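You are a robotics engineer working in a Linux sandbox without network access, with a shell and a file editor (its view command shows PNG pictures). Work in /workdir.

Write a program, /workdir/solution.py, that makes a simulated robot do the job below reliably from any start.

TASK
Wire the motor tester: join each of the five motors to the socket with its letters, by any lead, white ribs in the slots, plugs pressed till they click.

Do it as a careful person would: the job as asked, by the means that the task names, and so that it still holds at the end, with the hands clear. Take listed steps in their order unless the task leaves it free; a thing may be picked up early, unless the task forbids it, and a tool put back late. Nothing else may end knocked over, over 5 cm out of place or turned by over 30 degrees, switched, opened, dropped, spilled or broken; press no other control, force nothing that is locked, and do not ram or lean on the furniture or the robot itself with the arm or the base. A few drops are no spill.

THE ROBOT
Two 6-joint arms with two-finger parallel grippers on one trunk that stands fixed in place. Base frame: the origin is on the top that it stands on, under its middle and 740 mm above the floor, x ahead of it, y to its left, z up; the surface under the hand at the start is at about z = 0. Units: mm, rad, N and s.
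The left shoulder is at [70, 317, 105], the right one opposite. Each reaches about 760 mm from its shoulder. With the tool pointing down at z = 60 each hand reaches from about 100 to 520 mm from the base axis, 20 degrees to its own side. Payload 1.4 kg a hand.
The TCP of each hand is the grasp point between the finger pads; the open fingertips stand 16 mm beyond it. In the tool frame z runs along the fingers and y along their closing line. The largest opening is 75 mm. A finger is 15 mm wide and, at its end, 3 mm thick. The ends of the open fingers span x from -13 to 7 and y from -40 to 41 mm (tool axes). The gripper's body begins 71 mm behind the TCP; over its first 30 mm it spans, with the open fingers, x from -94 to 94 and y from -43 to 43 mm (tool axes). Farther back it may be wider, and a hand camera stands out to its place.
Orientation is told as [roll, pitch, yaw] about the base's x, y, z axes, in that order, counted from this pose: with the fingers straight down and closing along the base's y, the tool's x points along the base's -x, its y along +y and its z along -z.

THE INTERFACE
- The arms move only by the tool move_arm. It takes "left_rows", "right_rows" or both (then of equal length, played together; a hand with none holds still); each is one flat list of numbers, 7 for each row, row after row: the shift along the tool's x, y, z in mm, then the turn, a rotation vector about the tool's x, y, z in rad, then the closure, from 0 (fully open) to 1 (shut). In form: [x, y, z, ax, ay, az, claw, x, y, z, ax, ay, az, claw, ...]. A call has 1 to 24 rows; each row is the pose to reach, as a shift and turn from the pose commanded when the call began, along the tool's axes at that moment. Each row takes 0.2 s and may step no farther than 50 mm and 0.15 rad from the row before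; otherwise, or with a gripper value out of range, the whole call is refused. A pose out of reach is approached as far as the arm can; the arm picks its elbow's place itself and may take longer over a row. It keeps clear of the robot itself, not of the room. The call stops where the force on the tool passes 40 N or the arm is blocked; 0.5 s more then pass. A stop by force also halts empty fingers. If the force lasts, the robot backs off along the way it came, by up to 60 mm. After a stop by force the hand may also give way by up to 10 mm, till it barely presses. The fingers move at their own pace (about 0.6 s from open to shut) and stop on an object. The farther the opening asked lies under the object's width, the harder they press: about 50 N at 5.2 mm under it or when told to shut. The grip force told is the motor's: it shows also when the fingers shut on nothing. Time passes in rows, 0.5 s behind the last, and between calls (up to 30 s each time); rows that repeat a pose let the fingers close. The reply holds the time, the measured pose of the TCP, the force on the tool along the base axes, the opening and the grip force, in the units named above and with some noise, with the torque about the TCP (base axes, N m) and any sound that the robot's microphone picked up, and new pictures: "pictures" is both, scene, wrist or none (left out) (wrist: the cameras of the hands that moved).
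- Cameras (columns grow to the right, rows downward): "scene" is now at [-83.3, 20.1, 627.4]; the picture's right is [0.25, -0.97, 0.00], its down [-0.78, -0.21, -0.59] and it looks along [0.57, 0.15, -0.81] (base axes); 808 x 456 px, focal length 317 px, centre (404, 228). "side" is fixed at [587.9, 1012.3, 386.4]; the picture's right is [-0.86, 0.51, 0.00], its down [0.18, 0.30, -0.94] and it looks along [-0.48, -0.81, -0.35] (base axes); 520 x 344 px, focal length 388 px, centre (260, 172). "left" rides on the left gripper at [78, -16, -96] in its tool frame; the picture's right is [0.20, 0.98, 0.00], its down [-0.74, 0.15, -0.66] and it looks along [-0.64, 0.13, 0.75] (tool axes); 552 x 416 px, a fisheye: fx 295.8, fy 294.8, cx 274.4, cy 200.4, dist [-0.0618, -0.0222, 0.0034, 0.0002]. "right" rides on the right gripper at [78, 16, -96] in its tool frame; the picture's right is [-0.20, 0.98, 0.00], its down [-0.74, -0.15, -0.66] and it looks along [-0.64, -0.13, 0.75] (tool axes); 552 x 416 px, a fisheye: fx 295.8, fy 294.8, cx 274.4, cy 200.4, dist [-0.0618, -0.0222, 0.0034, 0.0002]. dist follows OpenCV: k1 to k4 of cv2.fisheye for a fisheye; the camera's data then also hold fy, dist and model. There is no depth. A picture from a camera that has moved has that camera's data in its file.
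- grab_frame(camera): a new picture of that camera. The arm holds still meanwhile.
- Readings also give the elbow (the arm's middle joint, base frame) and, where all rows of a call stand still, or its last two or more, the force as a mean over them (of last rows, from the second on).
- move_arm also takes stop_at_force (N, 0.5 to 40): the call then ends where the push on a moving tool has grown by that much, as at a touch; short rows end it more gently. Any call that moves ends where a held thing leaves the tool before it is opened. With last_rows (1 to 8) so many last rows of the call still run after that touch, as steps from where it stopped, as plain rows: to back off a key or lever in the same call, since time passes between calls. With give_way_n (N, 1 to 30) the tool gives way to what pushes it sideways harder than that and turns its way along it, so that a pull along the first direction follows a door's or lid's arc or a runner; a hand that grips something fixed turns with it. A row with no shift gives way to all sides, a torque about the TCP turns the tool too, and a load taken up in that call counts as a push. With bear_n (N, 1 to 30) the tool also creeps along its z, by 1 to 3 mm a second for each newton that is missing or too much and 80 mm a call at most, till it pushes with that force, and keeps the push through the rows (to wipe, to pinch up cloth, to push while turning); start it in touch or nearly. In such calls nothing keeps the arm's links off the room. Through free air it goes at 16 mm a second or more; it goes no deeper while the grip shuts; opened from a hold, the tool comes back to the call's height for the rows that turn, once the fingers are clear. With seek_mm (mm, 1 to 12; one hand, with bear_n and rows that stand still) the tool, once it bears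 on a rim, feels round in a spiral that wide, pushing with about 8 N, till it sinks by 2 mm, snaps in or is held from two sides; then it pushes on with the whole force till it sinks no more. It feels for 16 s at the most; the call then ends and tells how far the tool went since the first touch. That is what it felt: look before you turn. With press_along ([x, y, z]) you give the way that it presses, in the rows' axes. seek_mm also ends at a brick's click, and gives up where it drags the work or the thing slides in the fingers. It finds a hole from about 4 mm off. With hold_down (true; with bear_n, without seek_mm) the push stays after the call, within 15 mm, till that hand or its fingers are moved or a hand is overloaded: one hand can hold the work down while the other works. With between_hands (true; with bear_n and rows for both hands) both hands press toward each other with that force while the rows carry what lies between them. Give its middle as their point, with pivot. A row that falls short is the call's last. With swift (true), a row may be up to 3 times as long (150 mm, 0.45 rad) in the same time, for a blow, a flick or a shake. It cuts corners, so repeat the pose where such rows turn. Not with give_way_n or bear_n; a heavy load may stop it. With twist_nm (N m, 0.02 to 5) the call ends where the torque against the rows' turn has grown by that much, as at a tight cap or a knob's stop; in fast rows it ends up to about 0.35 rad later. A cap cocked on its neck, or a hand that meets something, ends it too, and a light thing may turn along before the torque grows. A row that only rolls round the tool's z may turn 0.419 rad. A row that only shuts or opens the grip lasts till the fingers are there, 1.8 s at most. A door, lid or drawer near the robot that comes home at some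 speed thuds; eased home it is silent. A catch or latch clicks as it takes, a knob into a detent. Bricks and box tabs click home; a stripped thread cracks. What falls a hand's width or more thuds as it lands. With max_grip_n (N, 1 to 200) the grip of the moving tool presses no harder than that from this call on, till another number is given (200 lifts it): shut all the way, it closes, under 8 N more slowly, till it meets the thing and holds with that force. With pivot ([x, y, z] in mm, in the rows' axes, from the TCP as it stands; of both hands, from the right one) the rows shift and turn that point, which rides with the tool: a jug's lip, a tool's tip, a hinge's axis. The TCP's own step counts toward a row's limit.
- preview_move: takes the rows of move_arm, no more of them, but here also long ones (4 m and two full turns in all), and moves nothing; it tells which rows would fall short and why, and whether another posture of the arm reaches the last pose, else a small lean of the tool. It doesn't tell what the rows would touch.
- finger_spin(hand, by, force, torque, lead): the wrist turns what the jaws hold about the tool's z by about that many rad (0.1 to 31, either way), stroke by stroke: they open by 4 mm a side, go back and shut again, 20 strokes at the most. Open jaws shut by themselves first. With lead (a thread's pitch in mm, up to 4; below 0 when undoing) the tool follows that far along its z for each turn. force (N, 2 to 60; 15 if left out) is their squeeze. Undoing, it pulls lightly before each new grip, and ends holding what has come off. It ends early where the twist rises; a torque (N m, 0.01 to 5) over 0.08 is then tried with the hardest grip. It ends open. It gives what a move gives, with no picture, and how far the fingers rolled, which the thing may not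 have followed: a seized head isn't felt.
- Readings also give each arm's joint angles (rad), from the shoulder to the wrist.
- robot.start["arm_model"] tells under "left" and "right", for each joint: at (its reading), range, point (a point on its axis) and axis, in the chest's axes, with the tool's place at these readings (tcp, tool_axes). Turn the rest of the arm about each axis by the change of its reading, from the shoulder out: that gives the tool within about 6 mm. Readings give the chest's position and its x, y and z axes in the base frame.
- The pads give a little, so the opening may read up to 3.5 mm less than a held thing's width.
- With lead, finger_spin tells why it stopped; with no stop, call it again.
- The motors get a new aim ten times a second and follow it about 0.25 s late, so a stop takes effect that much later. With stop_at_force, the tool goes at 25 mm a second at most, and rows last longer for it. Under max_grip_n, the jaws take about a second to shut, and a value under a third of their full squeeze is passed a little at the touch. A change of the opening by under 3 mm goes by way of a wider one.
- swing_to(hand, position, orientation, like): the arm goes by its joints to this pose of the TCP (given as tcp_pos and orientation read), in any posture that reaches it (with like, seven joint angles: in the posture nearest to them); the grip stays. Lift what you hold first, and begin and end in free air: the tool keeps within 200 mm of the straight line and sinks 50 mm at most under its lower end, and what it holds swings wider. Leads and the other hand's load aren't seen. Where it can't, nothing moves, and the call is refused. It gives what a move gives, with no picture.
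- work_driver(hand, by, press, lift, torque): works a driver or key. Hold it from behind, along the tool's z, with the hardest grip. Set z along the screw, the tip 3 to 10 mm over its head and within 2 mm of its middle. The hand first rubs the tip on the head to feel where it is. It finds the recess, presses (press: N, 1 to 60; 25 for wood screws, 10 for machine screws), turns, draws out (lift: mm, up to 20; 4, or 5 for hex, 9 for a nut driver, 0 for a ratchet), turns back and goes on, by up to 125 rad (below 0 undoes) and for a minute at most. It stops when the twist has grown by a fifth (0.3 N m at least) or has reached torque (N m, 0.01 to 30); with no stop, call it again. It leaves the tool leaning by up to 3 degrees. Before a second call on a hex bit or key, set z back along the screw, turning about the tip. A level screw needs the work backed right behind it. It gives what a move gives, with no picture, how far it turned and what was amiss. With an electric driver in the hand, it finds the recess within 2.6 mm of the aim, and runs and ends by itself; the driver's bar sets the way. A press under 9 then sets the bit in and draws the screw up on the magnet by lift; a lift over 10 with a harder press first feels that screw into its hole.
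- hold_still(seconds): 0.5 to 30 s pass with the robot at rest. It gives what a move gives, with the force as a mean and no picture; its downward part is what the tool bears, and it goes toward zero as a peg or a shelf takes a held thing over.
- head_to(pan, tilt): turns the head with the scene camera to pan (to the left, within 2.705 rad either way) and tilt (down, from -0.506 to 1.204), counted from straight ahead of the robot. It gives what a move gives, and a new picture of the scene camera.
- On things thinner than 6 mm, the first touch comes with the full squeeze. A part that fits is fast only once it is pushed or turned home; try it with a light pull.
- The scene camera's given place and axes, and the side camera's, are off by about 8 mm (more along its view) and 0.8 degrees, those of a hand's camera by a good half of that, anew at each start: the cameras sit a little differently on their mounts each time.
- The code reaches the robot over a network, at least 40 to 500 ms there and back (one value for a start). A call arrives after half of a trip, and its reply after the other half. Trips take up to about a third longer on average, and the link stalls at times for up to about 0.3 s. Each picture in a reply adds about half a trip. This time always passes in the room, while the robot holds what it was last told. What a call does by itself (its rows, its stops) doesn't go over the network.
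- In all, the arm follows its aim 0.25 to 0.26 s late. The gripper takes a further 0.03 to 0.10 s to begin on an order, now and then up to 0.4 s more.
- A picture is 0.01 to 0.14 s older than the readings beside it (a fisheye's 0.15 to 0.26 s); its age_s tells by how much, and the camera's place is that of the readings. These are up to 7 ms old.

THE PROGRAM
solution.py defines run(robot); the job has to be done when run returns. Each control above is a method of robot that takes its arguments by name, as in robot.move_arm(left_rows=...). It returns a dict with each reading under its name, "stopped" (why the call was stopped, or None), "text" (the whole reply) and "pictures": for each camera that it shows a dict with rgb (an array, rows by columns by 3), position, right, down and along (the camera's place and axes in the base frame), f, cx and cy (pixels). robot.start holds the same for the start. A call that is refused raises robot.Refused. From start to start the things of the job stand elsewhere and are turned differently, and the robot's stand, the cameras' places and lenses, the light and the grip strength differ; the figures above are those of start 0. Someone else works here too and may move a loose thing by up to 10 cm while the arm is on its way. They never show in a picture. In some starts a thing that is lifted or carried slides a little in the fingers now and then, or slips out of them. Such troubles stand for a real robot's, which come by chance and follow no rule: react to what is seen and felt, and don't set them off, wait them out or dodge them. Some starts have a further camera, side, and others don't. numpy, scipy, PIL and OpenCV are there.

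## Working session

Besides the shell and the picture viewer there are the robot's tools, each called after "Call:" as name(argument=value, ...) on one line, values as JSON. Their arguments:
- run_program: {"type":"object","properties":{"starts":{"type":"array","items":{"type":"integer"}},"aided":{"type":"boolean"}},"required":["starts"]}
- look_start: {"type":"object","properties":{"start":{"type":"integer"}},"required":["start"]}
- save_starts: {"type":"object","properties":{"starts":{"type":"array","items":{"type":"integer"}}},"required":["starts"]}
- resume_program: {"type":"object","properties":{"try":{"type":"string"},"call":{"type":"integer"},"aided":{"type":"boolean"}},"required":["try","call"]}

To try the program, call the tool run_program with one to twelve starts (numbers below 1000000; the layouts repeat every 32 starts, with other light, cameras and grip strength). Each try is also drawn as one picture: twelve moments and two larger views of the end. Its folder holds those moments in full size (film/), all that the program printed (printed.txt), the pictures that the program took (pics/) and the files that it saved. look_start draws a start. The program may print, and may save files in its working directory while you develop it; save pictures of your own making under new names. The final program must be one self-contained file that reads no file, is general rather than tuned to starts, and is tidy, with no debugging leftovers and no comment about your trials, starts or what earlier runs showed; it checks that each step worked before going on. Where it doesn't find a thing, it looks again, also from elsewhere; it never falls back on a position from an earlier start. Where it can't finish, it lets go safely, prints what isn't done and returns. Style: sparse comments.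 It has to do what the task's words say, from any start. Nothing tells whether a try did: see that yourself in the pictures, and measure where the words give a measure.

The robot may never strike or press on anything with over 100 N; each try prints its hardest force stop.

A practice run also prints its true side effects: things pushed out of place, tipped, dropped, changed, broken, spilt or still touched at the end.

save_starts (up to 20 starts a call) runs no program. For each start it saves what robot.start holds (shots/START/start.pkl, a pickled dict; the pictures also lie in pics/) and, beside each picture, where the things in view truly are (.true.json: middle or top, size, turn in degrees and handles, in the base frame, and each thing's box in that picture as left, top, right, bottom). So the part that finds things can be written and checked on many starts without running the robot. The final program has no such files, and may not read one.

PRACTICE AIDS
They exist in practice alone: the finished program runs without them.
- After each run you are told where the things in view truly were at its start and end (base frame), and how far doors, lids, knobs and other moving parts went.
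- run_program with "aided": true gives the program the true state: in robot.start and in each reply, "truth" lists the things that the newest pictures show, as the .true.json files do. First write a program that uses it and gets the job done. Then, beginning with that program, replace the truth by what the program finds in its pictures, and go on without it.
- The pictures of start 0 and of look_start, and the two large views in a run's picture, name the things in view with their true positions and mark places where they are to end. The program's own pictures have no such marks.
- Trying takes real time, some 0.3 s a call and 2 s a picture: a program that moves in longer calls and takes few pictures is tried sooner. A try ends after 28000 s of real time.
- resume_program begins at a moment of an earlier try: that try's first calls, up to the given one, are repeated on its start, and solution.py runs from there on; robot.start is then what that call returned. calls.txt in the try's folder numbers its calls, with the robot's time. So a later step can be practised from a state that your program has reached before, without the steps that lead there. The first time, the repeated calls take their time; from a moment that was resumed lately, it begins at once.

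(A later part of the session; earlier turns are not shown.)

```bash
cd /workdir && cat src/s4_arm.py
```

```text
# ---------------------------------------------------------------- the arm
JOINTS = [0, 1, 3, 4, 5, 6]
FRICTION = np.array([5.0, 9.0, 10.0, 7.0, 7.0, 7.0]) / 1000
STIFFNESS = np.array([80.0, 80, 80, 10, 10, 10]) * 1000
MASSES = [(1, 0.8), (1, 0.4), (2, 0.5), (2, 0.4), (3, 0.4), (5, 0.9)]
AHEAD = np.array([0, 0.45, 1.26, 1.45, np.pi / 2, 0])
LEAST_BEND = 0.6


class Chain:
    """The left arm's kinematics as its motors read them, in the base frame."""

    def __init__(self, start):
        model, chest = start['arm_model']['left'], np.array(start['chest position'], float)
        self.zero, self.range, self.points, self.axes = (np.array(model[k], float)[JOINTS] for k in ('at', 'range', 'point', 'axis'))
        self.points += chest
        self.axes /= norm(self.axes, axis=1, keepdims=True)
        self.tool = pose(axes(np.array(model['tool_axes'][0]), model['tool_axes'][2]), chest + model['tcp'])

    def links(self, q):
        M, A, P = np.eye(4), [], []
        for axis, point, angle in zip(self.axes, self.points, q - self.zero):
            A.append(M[:3, :3] @ axis)
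            P.append(M[:3, :3] @ point + M[:3, 3])
            R = rot(axis * angle)
            M = M @ pose(R, point - R @ point)
        return M @ self.tool, np.array(A), np.array(P)

    def forward(self, q):
        return self.links(q)[0]

    def inverse(self, G, q):
        """Joint angles near q that give G, whatever the joints' ranges; None if there are none."""
        for _ in range(40):
            M, A, P = self.links(q)
            miss = np.r_[(G[:3, 3] - M[:3, 3]) / 200, rotvec(G[:3, :3] @ M[:3, :3].T)]
            if np.abs(miss).max() < 1e-4:
                return q
            J = np.vstack([np.cross(A, M[:3, 3] - P).T / 200, A.T])
            step = np.linalg.solve(J.T @ J + 1e-4 * np.eye(6), J.T @ miss)
            q = q + step * min(1, 0.5 / np.abs(step).max())
        return None

    def seed(self, G):
        """Joint angles to start the search for G from."""
        out = np.arctan2(*(G[:3, 3] - self.points[0])[1::-1])
        return np.array([-out, 0.2, 1.9, 1.2, np.pi / 2, (np.arctan2(G[1, 0], G[0, 0]) - out) % (2 * np.pi) - np.pi])

    def room(self, q):
        """How much nearer (mm) the hand may come to its own shoulder."""
        M, _, (foot, shoulder, elbow, *_) = self.links(q)
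        camera, tcp, *sides = apply(M, [[78, -16, -96], [0, 0, 0], [0, 40, -85], [0, -40, -85]])
        return min(norm(camera - shoulder) - 75, from_segment(camera, shoulder, elbow) - 62,
                   from_segment(tcp, foot * [1, 1, 0], foot) - 102, *(from_segment(p, shoulder, elbow) - 73 for p in sides))

    def slack(self, q):
        """Distance of the joints from their nearest stop, and of the elbow from being nearly straight."""
        return min((q - self.range[:, 0]).min(), (self.range[:, 1] - q).min(), q[..., 2].min() - LEAST_BEND)

    def load(self, q):
        """Rough torque of the arm's own weight at each joint."""
        M, A, P = self.links(q)
        centres = [(P[1] + P[2]) / 2, P[2], (P[2] + P[3]) / 2, P[3], P[4], apply(M, [0, 0, -110])]
        levers = np.array(centres)[:, None] - P
        weights = np.array([[m * (k <= last) for k in range(6)] for last, m in MASSES]) * 9.81e-3
        return (weights * (levers[..., 0] * A[:, 1] - levers[..., 1] * A[:, 0])).sum(0)


class Calibration:
    """Where the tool and its camera truly are, fitted to the hand camera's views of the tester.

    Unknowns: the base's pose, the joints' offsets, their sag under load and the camera's mount.
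    """
    MEAN = np.r_[0, 0, 0, 0, -0.018, 0, np.zeros(6), 0.001, 0.003, 0.007, 0.015, np.zeros(6)]
    SPREAD = np.r_[20, 12, 5, 0.008, 0.008, 0.03, 0.01, 0.015, 0.025, 0.07, 0.035, 0.035,
                   0.0005, 0.002, 0.005, 0.006, 0.8, 0.8, 0.8, 0.007, 0.007, 0.007]
    SCATTER = np.diag(np.repeat([0.5, 0.0025], 3) ** 2)

    def __init__(self, chain, board, mount):
        self.chain, self.board, self.first_mount, self.views = chain, board, mount, []
        self.adopt(np.zeros(len(self.MEAN)))

    def unpack(self, x):
        mount = self.first_mount @ pose(rot(x[19:22]))
        return inv(self.board) @ twist(x[:6]), x[6:12], np.r_[0, x[12:16], 0], shifted(mount, x[16:19])

    def adopt(self, x):
        self.x = x
        self.base, self.offsets, self.sag, self.mount = self.unpack(x)
        self.zeroing = (self.chain.forward(AHEAD) - inv(self.base) @ self.tool(AHEAD))[:3, 3] * [1, 1, 0]

    def tool(self, q):
        return self.base @ self.chain.forward(q + self.offsets + self.sag * self.chain.load(q))

    def joints(self, G):
        G = inv(self.base) @ G
        true = self.chain.inverse(G, self.chain.seed(G))
        return None if true is None else true - self.offsets - self.sag * self.chain.load(true - self.offsets)

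    def postures(self, G):
        """The angles for G as they are read and as the joints truly take them; None if there are none.

        They differ, for the readings are shifted so as to agree with the tool's place straight ahead of the arm.
        """
        q = self.joints(G)
        true = None if q is None else self.chain.inverse(shifted(inv(self.base) @ G, self.zeroing), q + self.offsets)
        return None if true is None else np.array([q, true])

    def add(self, q, X, information):
        values, vectors = np.linalg.eigh(information @ np.linalg.inv(np.eye(6) + self.SCATTER @ information))
        self.views.append((q, self.chain.load(q), inv(X), (vectors * np.sqrt(np.maximum(values, 0))).T))
        self.views = self.views[:8] + self.views[8:][-24:]

        def residual(x):
            base, offsets, sag, mount = self.unpack(x)
            misses = [root @ untwist(inv(base @ self.chain.forward(q + offsets + sag * load) @ mount) @ seen)
                      for q, load, seen, root in self.views]
            return np.r_[np.ravel(misses), (x - self.MEAN) / self.SPREAD]
        few = len(self.views) < 5
        self.adopt(gauss_newton(residual, self.x, 6 * len(self.views), 30 if few else 3, 4 if few else 1)[0])


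class Blocked(Exception):
    """The arm was stopped or could not get where it was sent."""


class Arm:
    def __init__(self, robot, board):
        self.robot, self.chain, self.clicks, self.pops = robot, Chain(robot.start), 0, 0
        self.read(robot.start)
        self.command, self.claw = self.q, 1 - min(self.width, 75) / 75
        self.lag = np.array([-FRICTION, FRICTION])
        mount = inv(self.chain.forward(self.q)) @ camera_pose(robot.start['pictures']['left'])
        self.calibration = Calibration(self.chain, board, mount)
        self.synchronise()

    def read(self, reply):
        R = Rotation.from_euler('xyz', reply['left_orientation']).as_matrix() @ np.diag([-1.0, 1, -1])
        q = np.array(reply['left_joint angles'])[JOINTS]
        exact = self.chain.inverse(pose(R, reply['left_tcp_pos']), q)
        self.q = q if exact is None else exact
        self.width, self.reply = reply['left_grip_width'], reply
        self.picture = reply['pictures'].get('left')
        self.clicks += str(reply.get('heard')).count('snap')
        self.pops += str(reply.get('heard')).count('pop')

    def synchronise(self):
        """Make the commanded pose, from which rows count, the one that was last read."""
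        self.command, reply = self.q, self.reply
        try:
            self.read(self.robot.swing_to(hand='left', position=reply['left_tcp_pos'], orientation=reply['left_orientation'],
                                          like=reply['left_joint angles']))
        except self.robot.Refused:
            dbg('swing refused')
            pass

    @property
    def tool(self):
        return self.calibration.tool(self.q)

    @property
    def foot(self):
        return apply(self.calibration.base, self.chain.points[0]) * [1, 1, 0]

    def slack(self, G):
        """How far (rad) the arm is from its limits with the tool at G; below 0 if it can't get there."""
        Q = self.calibration.postures(G)
        return -1 if Q is None or self.chain.room(Q[0]) < 0 else self.chain.slack(Q)

    def reaches(self, G, slack=0.03):
        return self.slack(G) > slack

    def eased(self, G):
        """A pose near G that the arm can take."""
        for _ in range(25):
            Q, out = self.calibration.postures(G), unit((G[:3, 3] - self.foot) * [1, 1, 0])
            if Q is None or Q[:, 2].min() < LEAST_BEND + 0.04:
                G = pose(rot(np.cross(out, UP) * 0.08) @ G[:3, :3], G[:3, 3] - 6 * out)
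                continue
            over, room = Q[:, 3].max() - self.chain.range[3, 1], self.chain.room(Q[0])
            if over > -0.035:
                G = pose(rot(np.cross(out, UP) * (0.6 * over + 0.03)) @ G[:3, :3], G[:3, 3])
            elif room < 4:
                G = shifted(G, out * (8 - room))
            else:
                break
        return G

    def follow(self, path, width=None, look=False, rest=0, **options):
        """Run through these joint angles."""
        if width is not None:
            self.claw = 1 - min(width, 75) / 75
        path = list(path) + [path[-1]] * (rest + 2 * look)
        while path:
            part, path = path[:24], path[24:]
            back = inv(self.chain.forward(self.command))
            rows = [float(v) for q in part for v in (*untwist(back @ self.chain.forward(q)), self.claw)]
            self.read(self.robot.move_arm(left_rows=rows, pictures='wrist' if look and not path else 'none', **options))
            self.command = part[-1]
            if self.reply['stopped'] or 'out of reach' in self.reply['text']:
                stopped, picture = self.reply['stopped'], self.picture
                short = norm((self.chain.forward(self.q) - self.chain.forward(self.command))[:3, 3])
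                dbg('  short', short, stopped, self.tool[:3, 3])
                self.synchronise()
                self.picture = picture
                if stopped or short > 18:
                    raise Blocked(stopped or 'out of reach')

    def between(self, a, b, step=35.0, turn=0.13):
        """Joint angles from a to b, close enough to each other to be rows."""
        n = 1
        while True:
            path = [a + (b - a) * k / n for k in range(n + 1)]
            poses = [self.chain.forward(q) for q in path]
            moves = np.array([untwist(inv(u) @ v) for u, v in zip(poses, poses[1:])])
            over = max(norm(moves[:, :3], axis=1).max() / step, norm(moves[:, 3:], axis=1).max() / turn)
            if over <= 1:
                return path[1:]
            n = max(n + 1, int(n * over))

    def aim(self, q, start, force):
        """The command that brings the soft joints from `start` to rest at q, with the fingertips exerting this force."""
        M, A, P = self.chain.links(q + self.calibration.offsets)
        torque = np.cross(A, apply(M, [0, 0, 30]) - P) @ (force @ self.calibration.base[:3, :3])
        rising = np.clip((q - start) / 0.003 + 0.5, 0, 1)
        return self.within(q + (1 - rising) * self.lag[0] + rising * self.lag[1] + torque / STIFFNESS)

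    def within(self, q):
        return np.clip(q, self.chain.range[:, 0] + 0.004, self.chain.range[:, 1] - 0.004)

    def go(self, poses, step=35.0, turn=0.13, forces=None, free=True, **options):
        """Move through these poses of the tool; step and turn, per row, may be given for each of them.

        A move that ends in free air tells how far each joint trails its command.
        """
        path, last, n, ways = [self.command], self.q, len(poses), np.zeros(6)
        for G, force, s, t in zip(poses, np.zeros((n, 3)) if forces is None else forces, *np.broadcast_arrays(step, turn, range(n))[:2]):
            q = self.calibration.joints(G)
            if q is None:
                raise Blocked('out of reach')
            path += self.between(path[-1], self.aim(q, last, force), s, t)
            last, ways = q, q - last
        self.follow(path[1:], **options)
        dbg('    go', 'q', (self.q * 1000).round(), 'way', (ways * 1000).round(), 'lag', ((self.command - self.q) * 1000).round(1), 'err', (self.tool - poses[-1])[:3, 3], 'F' * (forces is not None))
        if free and forces is None:
            for k, sign in enumerate((-1, 1)):
                lag = sign * np.clip(sign * (self.command - self.q), 0.3 * FRICTION, 4 * FRICTION)
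                self.lag[k] = np.where(sign * ways > 0.002, lag, self.lag[k])

    def settle(self, G, tolerance, free=True):
        for _ in range(2):
            if norm(apply(self.tool, [0, 0, 12]) - apply(G, [0, 0, 12])) > tolerance:
                self.go([G], step=5, free=free)

    def creep(self, G, lag=None):
        """Come down to G with each joint turning the same way every time, and look; gives how far the joints trail."""
        q, above = (self.calibration.joints(M) for M in (G, shifted(G, 7 * UP)))
        if q is None or above is None:
            raise Blocked('out of reach')
        way = np.where(q > above - 0.002, 1, -1)
        end = q + (np.where(way > 0, self.lag[1], self.lag[0]) if lag is None else lag)
        back = end - way * (np.maximum(np.abs(q - above), 0.01) + 2.2 * FRICTION)
        self.follow(self.between(self.command, self.within(back), 12) + self.between(self.within(back), self.within(end), 5), look=True)
        dbg('    creep', 'lag', ((self.command - self.q) * 1000).round(1), 'err', (self.tool - G)[:3, 3])
        return self.command - self.q if lag is None else (self.command - self.q + lag) / 2

    def sink(self, depth, **options):
        """Lower the command by this much."""
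        q, below = (self.calibration.joints(shifted(self.tool, -d * UP)) for d in (0, depth))
        self.follow(self.between(self.command, self.within(self.command + below - q), 4), **options)

    def route(self, G, height):
        """Poses that lead up from here, across at this height, and to above G."""
        ends = [self.eased(shifted(M, UP * max(0, height - M[2, 3]))) for M in (self.tool, G)]
        a, b = (self.calibration.joints(M) for M in ends)
        if a is None or b is None:
            raise Blocked('out of reach')
        n = int(np.abs(b - a).max() / 0.45) + 1
        across = [self.calibration.tool(a + (b - a) * k / n) for k in range(1, n)]
        return [ends[0]] + [self.eased(shifted(M, UP * max(0, height - M[2, 3]))) for M in across] + [ends[1]]

    def travel(self, G, height, **options):
        poses = self.route(G, height)
        self.go(poses + [G], step=[45] * len(poses) + [25], turn=0.14, **options)

    def grip(self, width, **options):
        self.follow([self.command], width=width, rest=1, **options)
```

```bash
cd /workdir && cat src/s6_job.py | head -330
```

```text
# ---------------------------------------------------------------- the job
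LIGHT_GRIP, FIRM_GRIP = 5, 40
CLEAR_HEIGHT = 195.0
ATTEMPTS = 9
SURVEY = [((-45, 80, 150), 180), ((-45, -100, 150), 160), ((-70, -260, 140), 130), ((-70, 260, 140), 215), ((-20, 0, 130), 180)]
SEARCH = [((-10, 270, 150), 270), ((-10, -270, 150), 90), ((-110, 300, 150), 200), ((-110, -300, 150), 140), ((-45, 0, 190), 180),
          ((90, 110, 190), 200), ((90, -110, 190), 160), ((-150, 200, 150), 270), ((-150, -200, 150), 90)]
THROWS = [(-125, 225), (-105, 255), (-150, 210), (-80, 230)]
LANDING = np.array([-60.0, 225, 8])
END_SOCKETS = {1: ('motor', 0), -1: ('motor', 4)}


class Failed(Exception):
    """A step did not work; the plug has to be looked for again."""


class Awkward(Failed):
    """The loose plug can't be taken as it lies."""


class Wiring:
    def __init__(self, robot):
        self.robot, self.marks = robot, landmarks({})
        self.seated, self.sightings, self.bench = {}, {colour: [] for colour in HUES}, None
        self.laid, self.tried, self.throws, self.hold = [], [], dict.fromkeys(HUES, 0), None
        self.arm = Arm(robot, self.find_tester())
        self.plan = Planner(self.arm, self.seated)
        self.calibrate()

    # ---- seeing
    def find_tester(self):
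        picture, (pan, tilt) = self.robot.start['pictures']['scene'], self.robot.start['head pan, tilt']
        best = search_board(picture, self.marks)
        for turn in (0.25, 0.5, -0.2):
            if best[0] > 0.7:
                break
            best = max(best, search_board(self.robot.head_to(pan=pan + turn, tilt=tilt)['pictures']['scene'], self.marks),
                       key=lambda b: b[0])
        if best[0] < 0.35:
            raise Failed('the tester is not in sight')
        return best[1]

    def visit(self, place, angle, **options):
        G = self.arm.eased(pose(leaning(heading(rad(angle)), 0), place))
        self.arm.travel(G, CLEAR_HEIGHT if self.seated else 145, look=True, **options)

    def calibrate(self):
        """Look over the tester and the leads; fit the camera's mount and the arm's errors, and read the letters."""
        arm, c, shots, fixes = self.arm, self.arm.calibration, [], []
        for place, angle in SURVEY:
            self.visit(place, angle, width=30)
            shots.append((arm.q, arm.picture))
        colours = [b for b in (bench_colour(p['rgb']) for _, p in shots) if b is not None]
        self.bench = np.median(colours, 0)
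        X, share = fit_fingers(arm.picture, np.max([p['rgb'] for _, p in shots], 0), inv(c.mount), arm.width, self.bench)
        if share > 0.5:
            c.first_mount = c.mount = inv(X)
        dbg('fingers', share, c.mount[:3, 3], self.bench)
        for k in [0, 1, 4, 2, 3] + list(range(5, 5 + len(SEARCH))):
            if k >= len(shots):
                self.visit(*SEARCH[(k - 1) % len(SEARCH)])
                shots.append((arm.q, arm.picture))
            q, picture = shots[k]
            reach, doubt = (30, (15, 0.07)) if len(fixes) < 2 else (12, (6, 0.03))
            fix = track_board(picture, inv(c.tool(q) @ c.mount), self.marks, reach, doubt)
            dbg('  cal', k, fix and fix[2], fix and untwist(inv(c.tool(q) @ c.mount) @ inv(fix[0])) * [1, 1, 1, 57, 57, 57])
            if fix and fix[2] >= 6:
                c.add(q, *fix[:2])
                fixes.append((picture, fix[0]))
            self.names = read_names(fixes) if k >= 3 and k != 4 and len(fixes) >= 3 else None
            if self.names:
                break
        else:
            raise Failed("the tester's letters can't be read")
        self.marks = landmarks(self.names)
        for q, picture in shots:
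            self.note(View(picture, c.tool(q) @ c.mount, self.bench, finger_hulls(picture, inv(c.mount), arm.width)))

    def sockets_of(self, colour):
        return [s for s, c in self.seated.items() if c == colour]

    def note(self, view):
        """Remember where loose plugs show in this view, and forget the places that it shows empty."""
        eye = view.C[:3, 3]
        for colour, places in self.sightings.items():
            taken = view.pixels(np.array([seated_pose(s)[:3, 3] + 5 * UP for s in self.sockets_of(colour)]).reshape(-1, 3))
            if len(taken) == 2:
                places.clear()
                continue
            found = [p for p in view.patches(colour) if abs(p[0]) < 300 and abs(p[1]) < 440 and p[1] > self.arm.foot[1] - 490
                     and not (norm(taken - view.pixels(p), axis=1) < 14 * view.cam['f'] / norm(p - eye)).any()]
            kept = [o for o in places if all(norm(o - p) > 24 for p in found) and not (view.shows(o) and norm(o - eye) < 330)]
            places[:] = found + kept

    def view(self, held=False, touching=False):
        """The last picture, placed by the tester where that shows; with the tool's pose by the same reckoning."""
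        arm, c = self.arm, self.arm.calibration
        C = arm.tool @ c.mount
        fix = track_board(arm.picture, inv(C), self.marks, 4, (1.5, 0.008)) or track_board(arm.picture, inv(C), self.marks, 9, (4, 0.02))
        dbg('   fix', fix and fix[2], fix and untwist(inv(C) @ inv(fix[0])) * [1, 1, 1, 57, 57, 57], 'call', ncall())
        if fix and fix[2] >= 4 and not touching:
            c.add(arm.q, *fix[:2])
        self.seen_tool = inv(fix[0]) @ inv(c.mount) if fix else arm.tool
        if not touching:
            self.correction = arm.tool @ inv(self.seen_tool)
        view = View(arm.picture, arm.tool @ c.mount, self.bench, finger_hulls(arm.picture, inv(c.mount), arm.width))
        if not held:
            self.note(view)
        return view

    def see_hold(self, colour, guesses):
        """How the plug sits in the fingers in the last picture."""
        arm = self.arm
        if not 10 < arm.width < 17.5:
            raise Failed(f'the fingers stand {arm.width} mm apart')
        mount = arm.calibration.mount
        view = View(arm.picture, mount, self.bench, finger_hulls(arm.picture, inv(mount), arm.width, (-1,)))
        hold, match = fit_hold(view, colour, guesses)
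        if match < 0.6:
            wider = fit_hold(view, colour, guesses[0].nearby((0, -7, 7), (0, -0.4, 0.4, 0.8)))
            hold, match = wider if wider[1] > match + 0.12 else (hold if match > 0.45 else guesses[0], match)
        dbg('  held', hold.middle, round(deg(hold.swing)), hold.roll, round(match, 2), 'w', arm.width, arm.reply['left_finger_force'], truth(self, colour), true_hold(self, colour))
        snap(view, hold.pose, f'held {match:.2f}', self, colour)
        if match < 0.2:
            raise Failed('no plug shows between the fingers')
        self.hold = hold
        return hold

    def examine(self, colour, p):
        """(pose, views) of the loose plugs of this colour about p, from close by and from more sides till the rib shows."""
        arm, views, guesses = self.arm, [], []
        outward = np.sign(p[1]) if p[0] > -60 else np.sign(arm.foot[1] - p[1])
        towards = first = unit([-1, 0.3 * outward, 0]) if p[0] > -60 else unit(arm.foot - p * [1, 1, 0])
        if self.sockets_of(colour) and abs(p[1]) > 140:
            outward = -np.sign(p[1])
            towards = first = unit([-0.3, -outward, 0])
        for look in range(3):
            G = self.plan.lookout(p, towards)
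            if G is None:
                break
            near = norm((G - arm.tool)[:2, 3]) < 60 and G[:3, 0] @ arm.tool[:3, 0] > 0.85 or not self.seated
            arm.travel(G, max(G[2, 3] + 30, 120) if near else CLEAR_HEIGHT, width=70, look=True)
            self.sightings[colour] = [o for o in self.sightings[colour] if norm(o - p) > 30]
            before = list(self.sightings[colour])
            view = self.view()
            spots = [o for o in self.sightings[colour] if not any(o is b for b in before) and norm(o - p) < (45 if views else 130)]
            spots = sorted(spots, key=lambda o: norm(o - p))[:1 if views else 2]
            if not spots and not views:
                dbg('  nothing at', p, truth(self, colour))
                break
            views = [view] + views if spots else views
            found = [identify_plug(views, colour, guess_plug(view, colour, o) + guesses) for o in spots]
            for f in found:  # dbg
                P, m = f[0]  # dbg
                dbg('  plug', P[:3, 3], 'nose', P[:3, 2], 'rib', P[:3, 0], round(m, 2), [round(v.rib_evidence(colour, P), 2) for v in views], truth(self, colour)); snap(view, P, f'plug{look} {m:.2f}', self, colour)
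            sure = [(f[0][0], views) for f in found if plain_to_see(views, colour, f)]
            if sure:
                return sure
            if found:
                P, match = found[0][0]
                p, guesses = P[:3, 3], distinct_axes(found[0])
            if match < 0.3:
                break
            if look == 2 and match > 0.5:
                return [(P, views)]
            if match < 0.6:
                views, guesses = views[1:], []
            towards = rot([0, 0, -outward * rad((70, -70, 0)[look])]) @ first
            if views and abs(P[2, 0]) < 0.8 and all(unit(v.C[:3, 3] - p) @ P[:3, 0] < 0.3 for v in views):
                towards = unit(P[:3, 0] * [1, 1, 0])
        self.sightings[colour] = [o for o in self.sightings[colour] if norm(o - p) > 30]
        return []

    def find(self, colour, anchor):
        """Loose plugs of this colour: first where they were last seen, then anywhere."""
        centre = anchor if anchor is not None else np.mean(self.sightings[colour] or [np.zeros(3)], 0)
        for place in [None] + sorted(SEARCH, key=lambda s: norm((s[0] - centre)[:2])):
            if place:
                self.visit(*place, width=70)
                self.view()
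            for _ in range(3):
                likely = [p for p in self.sightings[colour] if anchor is None or norm(p - anchor) < 380]
                found = likely and self.examine(colour, likely[0])
                if found:
                    return found
        raise Failed(f'no loose {colour} plug is in sight')

    def rise(self, view, socket):
        """How far (mm) the plug in this socket stands above its seat, and how well it matches."""
        P, colour = seated_pose(socket), self.seated[socket]
        fits = [fit_plug([view], colour, lambda x: shifted(P, x + start * UP), np.zeros(3), lambda x: x * [2, 2, 0.05]) + (start,)
                for start in (0, 5)]
        x, match, start = max(fits, key=lambda f: f[1])
        dbg('  rise', socket, x + start * UP, round(match, 2), truth(self, colour)); snap(view, shifted(P, x + start * UP), f'seat {match:.2f}', self, colour)
        return x[2] + start, match

    # ---- handling
    def follow_plug(self, colour, P, afloat):
        """The pose, in the last picture, of the plug that was at P."""
        view = self.view()
        spots = [o for o in view.patches(colour) if norm(o - P[:3, 3]) < 30]

        def best(starts):
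            return max((refit_plug([view], colour, S, (0.05, 0.05, 0.05, 10, 10, 14), 2.0, afloat=afloat) for S in starts),
                       key=lambda f: f[1])
        Q, match = best([P] + [slid(view, pose(P[:3, :3], o), P[2, 3]) for o in spots])
        if match < 0.8 and spots:
            turned = [pose(P[:3, :3] @ rot(sign * 0.35 * e), spots[0]) for e in np.eye(3) for sign in (1, -1)]
            Q, match = max((Q, match + 0.03), best(slid(view, S, P[2, 3] - 2) for S in turned), key=lambda f: f[1])
        dbg('  near', Q[:3, 3], Q[:3, 2], Q[:3, 0], round(match, 2), 'gap', round(height_over_support(Q), 1), truth(self, colour))
        snap(view, Q, f'near {match:.2f}', self, colour)
        if match < 0.45:
            raise Failed('the plug is not where it was')
        return Q

    def pick(self, colour, P, views, hold):
        """Take the plug lightly, looking again on the way down, for the hand may push its lead."""
        arm, gap = self.arm, height_over_support(P)
        afloat = gap if gap > 4 and len(views) > 1 else 0.0
        heights, planned = [36, 12], P
        for look in range(6):
            grasp = self.plan.grasp_pose(P, hold.swing, hold.roll)
            if grasp is None or norm(untwist(inv(planned) @ P) * np.repeat([1, 30], 3)) > 5:
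                planned = P
                grasp = min([g for g in self.plan.grasps(P, [hold.roll])], default=[None] * 3,
                            key=lambda g: g[0] + 1.5 * norm(rotvec(g[1][:3, :3].T @ arm.tool[:3, :3])))[1:]
            G, hold = grasp[:2]
            if G is None or look and G[:3, 0] @ arm.tool[:3, 0] < 0.7:
                raise Failed('the plug has moved to where it cannot be taken this way')
            if not heights:
                break
            above = shifted(G, heights.pop(0) * way_out(G))
            if look == 0:
                arm.travel(above, max(above[2, 3] + 35, arm.tool[2, 3]), width=40, look=True)
            else:
                arm.go([above], step=10, width=32, look=True)
            Q = self.follow_plug(colour, P, afloat)
            if not heights and look < 3 and norm(apply(Q, [0, 0, -14]) - apply(P, [0, 0, -14])) > 4:
                heights = [8]
            P = Q
        self.sightings[colour].insert(0, P[:3, 3])
        low = shifted(G, -1.0 * UP)
        arm.go([low], step=5, width=28, free=False)
        arm.settle(low, 1.8, free=False)
        dbg('  down', (arm.tool - G)[:3, 3], hold.middle, round(deg(hold.swing)), 'axis', G[:3, 2], arm.reply['left_contact_force'], truth(self, colour))
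        if norm((arm.tool - G)[:3, 3]) > 6:
            raise Failed('something is in the way of the hand')
        arm.grip(0, max_grip_n=LIGHT_GRIP)
        if arm.width > 17.5:
            dbg('  stalled', arm.width)
            arm.go([shifted(arm.tool, 1.5 * UP)], free=False)
            arm.grip(0)
        if not 10 < arm.width < 17.5:
            raise Failed(f'the fingers closed to {arm.width} mm')
        G = arm.tool
        middle = apply(inv(G), P[:3, 3])
        arm.go([arm.eased(shifted(G, 35 * UP))], step=12, look=True)
        self.sightings[colour] = [o for o in self.sightings[colour] if norm(o - P[:3, 3]) > 24]
        roll = hold.roll
        if abs(arm.width + 0.5 - hold.width) > 1.8:
            turned = {(roll + k) % 4: rolled(P, k * np.pi / 2) for k in (-1, 1)}
            roll = max(turned, key=lambda r: sum(v.rib_evidence(colour, turned[r]) for v in views)
                       + 0.5 * (G @ Hold(middle, hold.swing, r).pose)[:3, 0] @ P[:3, 0])
        return self.see_hold(colour, Hold(middle, hold.swing, roll).nearby())

    def stand_up(self, colour, hold, swings, side):
        """Turn the lightly held plug against the end motor on this side until it has one of these swings."""
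        arm, inward, goal = self.arm, WALLS[side][1], middle_swing(swings)
        for attempt in range(3):
            pivot = None if fits(hold.swing, swings) or hold.swing < goal else self.plan.pivot(hold, goal, side)
            if pivot is None:
                break
            (start, *poses), expected = pivot
            push = 1 + 0.7 * min(arm.reply['left_finger_force'], 14)
            dbg('  pivot', 0, start[:3, 3], inward, 'goal', round(deg(goal)), deg(np.array(swings))[[0, -1]], 'expect', expected.middle, round(deg(expected.swing)))
            arm.travel(shifted(start, 3 * UP - 10 * inward), 0 if attempt else CLEAR_HEIGHT)
            arm.go([start, poses[0]], step=[5, 8], forces=[inward, push * inward], rest=1)
            dbg('  first', push, (arm.tool - poses[0])[:3, 3], truth(self, colour), true_hold(self, colour))
            if (poses[0] - arm.tool)[:3, 3] @ inward > 3:
                push *= 1.5
                arm.go(poses[:1], step=8, forces=[push * inward], rest=1)
                dbg('  push', push, (arm.tool - poses[0])[:3, 3], truth(self, colour))
            arm.go(poses[1:], step=12, turn=0.1, forces=[0.8 * push * inward] * len(poses[1:]), rest=1)
            dbg('  wall', 0, (arm.tool - poses[-1])[:3, 3], deg(rotvec(poses[-1][:3, :3].T @ arm.tool[:3, :3])), truth(self, colour))
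            away = shifted(poses[-1], -8 * inward)
            arm.go([away, arm.eased(shifted(away, 30 * UP))], step=20, look=True)
            hold = self.see_hold(colour, expected.nearby((0, -4, 3), (0, 0.15, -0.15)))
        return hold

    def lay_down(self, colour, hold, anchor):
        arm = self.arm
        avoid = [p for c, places in self.sightings.items() if c != colour for p in places[:2]] + self.laid[-3:]
        G = self.plan.resting_place(hold, anchor, avoid)
        if G is None:
            raise Failed('no place to lay the plug')
        dbg('  lay', G[:3, 3], G[:3, 0])
        arm.travel(shifted(G, 12 * UP), CLEAR_HEIGHT)
        arm.go([G], step=6, free=False)
        self.laid.append(apply(G, hold.middle))
        self.sightings[colour].insert(0, self.laid[-1])
        self.let_go()

    def let_go(self):
        arm, self.hold = self.arm, None
        arm.grip(max(arm.width + 2, 28), max_grip_n=FIRM_GRIP)
        G = arm.tool
        arm.go([shifted(G, 25 * way_out(G)), arm.eased(shifted(G, 70 * way_out(G)))], step=[12, 25], look=True)
        return self.view()

    def trail(self, colour, hover):
        """Lift the held plug till its lead hangs free, and on the way to `hover` set the other plug down beside the tester."""
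        arm, side = self.arm, [1, np.sign(hover[1, 3]), 1]
        down = pose(hover[:3, :3], np.r_[THROWS[self.throws[colour] % len(THROWS)], 145] * side)
        while self.plan.clearance(apply(down, hand(16))) < 30 and down[0, 3] < -40:
            down = shifted(down, [10, 0, 0])
        self.throws[colour] += 1
        self.sightings[colour] = [LANDING * side]
        dbg('  throw', down[:3, 3], arm.eased(down)[:3, 3])
        arm.go([arm.eased(shifted(M, (z - M[2, 3]) * UP)) for M, z in ((arm.tool, 200), (down, 310))], step=45, turn=0.14, rest=3)
        arm.go([arm.eased(down), arm.eased(shifted(hover, 20 * UP)), hover], step=[25, 20, 10], look=True)

    def press(self, poses, forces):
        """Push the held plug through these poses; whether it clicked."""
        arm, clicks = self.arm, self.arm.clicks
        arm.go(poses, step=4, forces=np.outer(forces, -UP), rest=1)
        if arm.clicks == clicks:
            arm.go(poses[-1:], step=4, forces=[-21 * UP], rest=1)
        return arm.clicks > clicks

    def measure(self, colour, swings, touching=False):
```

```bash
cd /workdir && cat src/s6_job.py | tail -n +331; cat src/dbg.py; cat b.sh
```

```text
        """Find the tester and the held plug in the last picture. The plug's distance from the camera is kept as it was."""
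        eye, hold = self.arm.calibration.mount[:3, 3], self.hold
        self.view(True, touching)
        seen = self.see_hold(colour, hold.nearby((0,), (0, -0.2, 0.2)) + hold.nearby((-4, 4)))
        self.hold = seen.at_range(eye, norm(hold.nose - eye))
        if min(abs(seen.swing - s) for s in swings) > rad(10):
            raise Failed('the plug has turned in the fingers')

    def nose_at(self, p, swings):
        """The tool pose that has the plug upright with its nose at p, as the last picture placed the tester."""
        hold = self.hold
        R = SOCKET_AXES @ Hold(hold.middle, np.clip(hold.swing, min(swings), max(swings)), hold.roll).pose[:3, :3].T
        return self.correction @ pose(R, p - R @ hold.nose)

    def feel_rim(self, colour, rim, swings):
        """Rest the nose on the socket's wall. That tells its distance from the camera, which pictures tell poorly."""
        arm = self.arm
        wall = rim + ([5.8, 0, 0] if self.hold.roll % 2 else [0, 8, 0])
        low = self.nose_at(wall - 6 * UP, swings)
        arm.go([shifted(low, 14 * UP), low], step=[10, 4], free=False, look=True)
        if (arm.tool - low)[2, 3] < 2:
            arm.sink(4, look=True)
        self.measure(colour, swings, touching=True)
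        eye = arm.calibration.mount[:3, 3]
        start, nose = apply(self.seen_tool, [eye, self.hold.nose])
        excess = (rim[2] - 0.6 - nose[2]) / unit(nose - start)[2]
        self.hold = self.hold.at_range(eye, norm(self.hold.nose - eye) + np.clip(excess, -8, 8))
        dbg('  felt', round(excess, 1), 'lag', (arm.tool - low)[:3, 3], 'nose', apply(self.seen_tool, self.hold.nose) - wall, 'mid', apply(self.seen_tool, self.hold.middle) - rim, truth(self, colour))

    def press_in(self, colour, socket, swings, attempts):
        """Centre the held plug over the socket, let it in gently, and press; whether it clicked."""
        arm, rim = self.arm, SOCKETS[socket]
        arm.grip(0, max_grip_n=FIRM_GRIP)
        self.correction = np.eye(4)
        hover = self.nose_at(rim + 16 * UP, swings)
        if self.sockets_of(colour):
            arm.travel(hover, CLEAR_HEIGHT, look=True)
        else:
            self.trail(colour, hover)
        for attempt in range(attempts):
            self.measure(colour, swings)
            self.feel_rim(colour, rim, swings)
            lag = None
            for _ in range(4):
                lag = arm.creep(self.nose_at(rim + 3 * UP, swings), lag)
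                self.measure(colour, swings)
                miss = apply(self.seen_tool, self.hold.nose) - rim
                dbg('  miss', miss)
                if norm(miss[:2]) < 1.2 and miss[2] > 0.5:
                    break
            arm.sink(miss[2] + 7, rest=1)
            depth = rim[2] - apply(inv(self.correction) @ arm.tool, self.hold.nose)[2]
            dbg('  light', round(depth, 1), arm.reply['left_contact_force'])
            if depth > 2.0 and self.press([self.nose_at(rim - d * UP, swings) for d in (7, 10)], [8, 15]):
                dbg('  pressed', True, apply(inv(self.correction) @ arm.tool, self.hold.nose) - rim, arm.reply['left_contact_force'], truth(self, colour))
                self.seated[socket] = colour
                self.release(socket)
                return True
            dbg('  pressed', False, apply(inv(self.correction) @ arm.tool, self.hold.nose) - rim, arm.reply['left_contact_force'], truth(self, colour))
            arm.go([arm.tool, self.nose_at(rim + 4 * UP, swings), self.nose_at(rim + 16 * UP, swings)], step=8, look=True)
        return False

    def release(self, socket):
        self.arm.go([self.arm.tool], forces=[-3 * UP], step=8)
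        self.arm.pops += self.rise(self.let_go(), socket)[1] < 0.25

    def take_hold(self, socket, swing):
        """Grip the plug that stands in this socket; the fingers come in from behind, under the arch of its lead."""
        arm, hold = self.arm, Hold.by_tail(swing, 0)
        G = seated_pose(socket) @ inv(hold.pose)
        arm.travel(arm.eased(shifted(G, [12, 0, 26])), CLEAR_HEIGHT, width=34, look=True)
        if self.rise(self.view(), socket)[1] < 0.25:
            del self.seated[socket]
            raise Failed('the plug is no longer in its socket')
        G = self.correction @ G
        arm.go([shifted(G, 18 * UP), G], step=8, width=28)
        arm.settle(G, 1.5)
        hold = Hold(apply(inv(arm.tool) @ self.correction, seated_pose(socket)[:3, 3]), swing, 0)
        arm.grip(0, max_grip_n=FIRM_GRIP)
        if not 13.5 < arm.width < 17.5:
            raise Failed(f'the fingers closed to {arm.width} mm')
        return hold

    def move(self, socket, target):
        """Pull the plug out of one socket and press it into another."""
        arm, colour = self.arm, self.seated[socket]
        here, there = self.plan.swings(socket, 0), self.plan.swings(target, 0)
        if not here or not there:
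            raise Failed('the socket is out of reach')
        hold = self.take_hold(socket, middle_swing([s for s in here if fits(s, there)] or here))
        G, pops = arm.tool, arm.pops
        del self.seated[socket]
        self.hold = hold
        try:
            arm.go([shifted(G, 3 * UP), shifted(G, 14 * UP), shifted(G, 35 * UP)], step=[6, 6, 12], forces=[12 * UP, 6 * UP, 0 * UP], look=True)
        finally:
            arm.pops = max(pops, arm.pops - 1)
        eye = arm.calibration.mount[:3, 3]
        self.hold = self.see_hold(colour, hold.nearby()).at_range(eye, norm(hold.nose - eye))
        if not self.press_in(colour, target, there, 5):
            raise Failed('the plug does not click')

    def press_home(self, socket):
        """Press a seated plug down again; whether it had come loose."""
        self.take_hold(socket, middle_swing(self.plan.swings(socket, 0) or [0]))
        clicks = self.arm.clicks
        self.arm.go([shifted(self.arm.tool, -3 * UP)], step=3, forces=[-16 * UP], rest=2)
        self.release(socket)
        return self.arm.clicks > clicks

    def twisted(self, colour, P, side):
        """Whether, with this plug in the end socket on that side, the lead's other plug would hang over the tester."""
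        others = [o - P[:3, 3] for o in self.sightings[colour] if 25 < norm(o - P[:3, 3]) < 150]
        return bool(others) and min(others, key=norm) @ P[:3, 1] * side < 0

    def plug_in(self, colour, socket):
        """Seat a loose plug of this colour in the socket."""
        anchor = next((SOCKETS[s] for s in self.sockets_of(colour)), None)
        found, side = self.find(colour, anchor), np.sign(SOCKETS[socket][1]) * (anchor is None)
        if all(self.twisted(colour, P, side) for P, _ in found):
            P = found[0][0]
            found += self.examine(colour, min((o for o in self.sightings[colour] if norm(o - P[:3, 3]) > 25), key=lambda o: norm(o - P[:3, 3])))
        options = [(self.plan.choose(P, socket), P, views) for P, views in found]
        options = [(choice[0] + 1.5 * self.twisted(colour, P, side) + sum(norm(P[:3, 3] - p) < 25 for p in self.tried), *choice[1:], P, views)
                   for choice, P, views in options if choice]
        if not options:
            raise Awkward('the plug is out of reach')
        cost, planned, usable, P, views = min(options, key=lambda o: o[0])
        dbg('  grasp', round(cost, 2), round(deg(planned.swing)), planned.roll, usable)
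        if anchor is not None and cost > 2.5 + 0.7 * self.throws[colour]:
            raise Awkward('the plug lies badly')
        self.tried.append(P[:3, 3])
        hold = self.pick(colour, P, views, planned)
        swings = self.plan.swings(socket, hold.roll)
        if swings:
            hold = self.stand_up(colour, hold, swings, np.sign((SOCKETS[socket] if anchor is None else anchor)[1]) or 1)
        if not swings or not fits(hold.swing, swings):
            raise Failed('the plug is held the wrong way')
        if self.press_in(colour, socket, swings, 2 if hold.roll % 2 else 4):
            return
        for _ in range(2 * (hold.roll % 2)):  # the rib is under a finger, and may be on the other side
            hold = self.hold = Hold(self.hold.middle, self.hold.swing, (self.hold.roll + 2) % 4)
            swings = self.plan.swings(socket, hold.roll)
            if swings and fits(hold.swing, swings) and self.press_in(colour, socket, swings, 2):
                return
        raise Failed('the plug does not click')

    def recover(self, colour):
        """Put down what is in the hand, and get clear."""
        try:
            if self.hold and 10 < self.arm.width < 17.5:
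                anchor = next((SOCKETS[s] for s in self.sockets_of(colour)), None)
                return self.lay_down(colour, self.hold, anchor)
        except (Failed, Blocked):
            pass
        try:
            self.let_go()
        except Blocked:
            pass

    def review(self):
        """Look at all plugs that are in, and find those that were heard to come loose: they are out, or need pressing."""
        arm, seen = self.arm, {}
        loose, arm.pops = arm.pops, 0
        for y in (100, 0, -100):
            self.visit((-20, y, 185), 180, width=70)
            view = self.view()
            for socket in self.seated:
                if abs(SOCKETS[socket][1] - y) < 80:
                    seen[socket] = max(seen.get(socket, (0, 0)), self.rise(view, socket), key=lambda f: f[1])
        for socket in sorted(seen, key=lambda s: (seen[s][1] > 0.25, -seen[s][0])):
            if seen[socket][1] < 0.25:
                del self.seated[socket]
                loose -= 1
            elif loose > 0:
                loose -= self.press_home(socket)

    def join(self, colour, motor, box, side):
        """Take the next step toward joining the motor to the box.

        The first plug waits in the motor at the end of the row, for only there does the second come to lie in the open.
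        """
        held = self.sockets_of(colour)
        if any(self.seated.get(s, colour) != colour for s in (motor, box)):
            raise Failed('another lead is in the way')
        ends = [s for s in (END_SOCKETS[side], END_SOCKETS[-side]) if self.seated.get(s, colour) == colour
                and norm(SOCKETS[s] - SOCKETS[box]) < LEAD_REACH]
        waiting = motor if motor in END_SOCKETS.values() or not ends else ends[0]
        if len(held) == 2:
            self.move(*(s for s in held if s not in (motor, box)), *(s for s in (motor, box) if s not in held))
        elif held and self.setbacks >= 2:
            self.setbacks = 0
            self.move(held[0], waiting)
        else:
            self.plug_in(colour, waiting if not held else motor if box in held else box)
            if held == [motor]:
                self.press_home(motor)

    def assign(self):
        """(colour, motor, box, side) for each motor: the inner ones first, with the leads that lie where room is needed."""
        for place in sorted(SEARCH, key=lambda s: s[0][0]):
            if all(self.sightings.values()):
                break
            self.visit(*place)
            self.view()
        places = {colour: np.array(seen[:2] or [np.zeros(3)]) for colour, seen in self.sightings.items()}
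        dbg({c: np.round(s).tolist() for c, s in self.sightings.items()}, 'foot', self.arm.foot)
        pairs = [[s for s in SOCKETS if self.names[s] == name] for name in NAMES]
        jobs = []
        for motor, box in sorted(pairs, key=lambda p: (p[0] in END_SOCKETS.values(), abs(SOCKETS[p[1]][1]), SOCKETS[p[1]][1])):
            side = int(np.sign(SOCKETS[motor if motor in END_SOCKETS.values() else box][1])) or 1
            colour = min(places, key=lambda c: norm(places[c] - LANDING * [1, side, 1], axis=1).min())
            del places[colour]
            jobs.append((colour, motor, box, side))
        return jobs

    def wire(self):
        """Join all motors; gives the letters of those that are not joined."""
        jobs, self.setbacks, reviewed = self.assign(), 0, False
        failures = {job: 0 for job in jobs}
        while True:
            left = [job for job in jobs if set(self.sockets_of(job[0])) != set(job[1:3])]
            job = next((job for job in left if failures[job] < ATTEMPTS), None)
            dbg('==', job, self.sockets_of(job and job[0]), 't', self.arm.reply['clock'], 'call', ncall())
            if not job and reviewed and not self.arm.pops or sum(failures.values()) > 4 * ATTEMPTS:
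                return [self.names[job[1]] for job in left]
            try:
                reviewed = not job or self.arm.pops > 0
                if reviewed:
                    self.review()
                else:
                    self.join(*job)
                    self.setbacks = 0
            except (Failed, Blocked) as trouble:
                job = job or jobs[-1]
                # print(f'{self.names[job[1]]}, {job[0]} lead: {trouble}')  # restore
                dbg('  !!', trouble)
                failures[job] += 1
                self.setbacks += 1 + isinstance(trouble, Awkward)
                if not isinstance(trouble, Awkward):
                    self.recover(job[0])

    def park(self):
        self.arm.travel(self.arm.eased(pose(leaning([-1, -1], 0), (-40, 290, 240))), 240)


def run(robot):
    try:
        job = Wiring(robot)
    except (Failed, Blocked) as trouble:
        return print('Nothing is wired:', trouble)
    try:  # dbg
        print('open', job.wire())
        job.park()
    except TimeUp: pass  # dbg
    except Exception: import traceback; dbg(traceback.format_exc()); print('CRASH')  # dbg
    finish(job)  # dbg
import pickle as _pickle, time as _time
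np.set_printoptions(suppress=True,precision=1,linewidth=250)
_log=[]; _snaps=[]; _n=[0]; CAP=1e9
class TimeUp(BaseException): pass
def dbg(*a):
    open('log.txt','a').write(' '.join(str(x) for x in a)+'\n')
def deg(x): return np.degrees(x)
def ncall(): return _n[0]
_read=Arm.read
def _read2(self,reply):
    _read(self,reply); _n[0]+=reply is not self.robot.start
    if reply.get('heard'): dbg('  HEARD',reply['heard'],'call',_n[0])
    if reply['clock']>CAP and self.width>40: raise TimeUp()
Arm.read=_read2
def truths(job,col):
    B=inv(pose(None,np.r_[np.round((job.arm.calibration.board[:2,3]-[297,270])/50)*50+[297,270],0]))
    return [(apply(B,t['centre']),t['yaw'],t['tilt']) for t in job.arm.reply.get('truth',[]) if t['name']==col+' lead plug']
def truth(job,col):
    return ' '.join(f"<{c.round()} y{y:.0f} t{t}>" for c,y,t in truths(job,col))
def true_hold(job,col):
    T=[apply(inv(job.arm.tool),t[0]) for t in truths(job,col)]
    return 'T'+str(min(T,key=norm).round()) if T else ''
def draw(v,P,r=45,s=3,text='',parts=None):
    m=v.pixels(P[:3,3]).round().astype(int); im=cv2.copyMakeBorder(np.ascontiguousarray(v.cam['rgb'][...,::-1]),r,r,r,r,0); m=np.clip(m,0,np.array(v.cam['rgb'].shape[1::-1])-1)
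    t=cv2.resize(im[m[1]:m[1]+2*r,m[0]:m[0]+2*r],None,fx=s,fy=s,interpolation=cv2.INTER_CUBIC); X=v.X@P; t=(255*(t/255.)**.75).astype(np.uint8)
    for V in parts or PLUG+[RELIEF]+[RIB]*int(-X[:3,0]@X[:3,3]>0):
        h=hull(v.cam,apply(X,V)); cv2.polylines(t,[np.int32(((h[1]-m+r+.5)*s-.5)*16)],True,(0,255,255),1,cv2.LINE_AA,4)
    cv2.putText(t,text,(3,14),0,.45,(255,255,255),1); return t
def snap(v,P,text,job,col):
    n=len(_snaps); _snaps.append(n); cv2.imwrite(f'snap{n:03d}.jpg',draw(v,P,s=2,text=f'{n} {text}')); dbg('      snap',n)
    d=dict(n=n,text=text,cam={k:x for k,x in v.cam.items() if k!='rgb'},call=_n[0],C=v.C,bench=v.bench,hidden=v.hidden,P=P,colour=col,truth=truths(job,col),
           tool=job.arm.tool,seen=getattr(job,'seen_tool',None),width=job.arm.width,seated=dict(job.seated),mount=job.arm.calibration.mount,clock=job.arm.reply['clock'])
    _pickle.dump(d,open('views.pkl','ab'))
def finish(job):
    print('seated',len(job.seated),'t',job.arm.reply['clock']); dbg('END seated',len(job.seated),'t',job.arm.reply['clock'])
    job.robot.grab_frame(camera='scene')
    try: job.robot.grab_frame(camera='side')
    except Exception: pass
#!/bin/bash
# dev build: parts + debug helpers + stdin
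cd /workdir; cat src/s[0-9]*.py src/dbg.py - > solution.py
```

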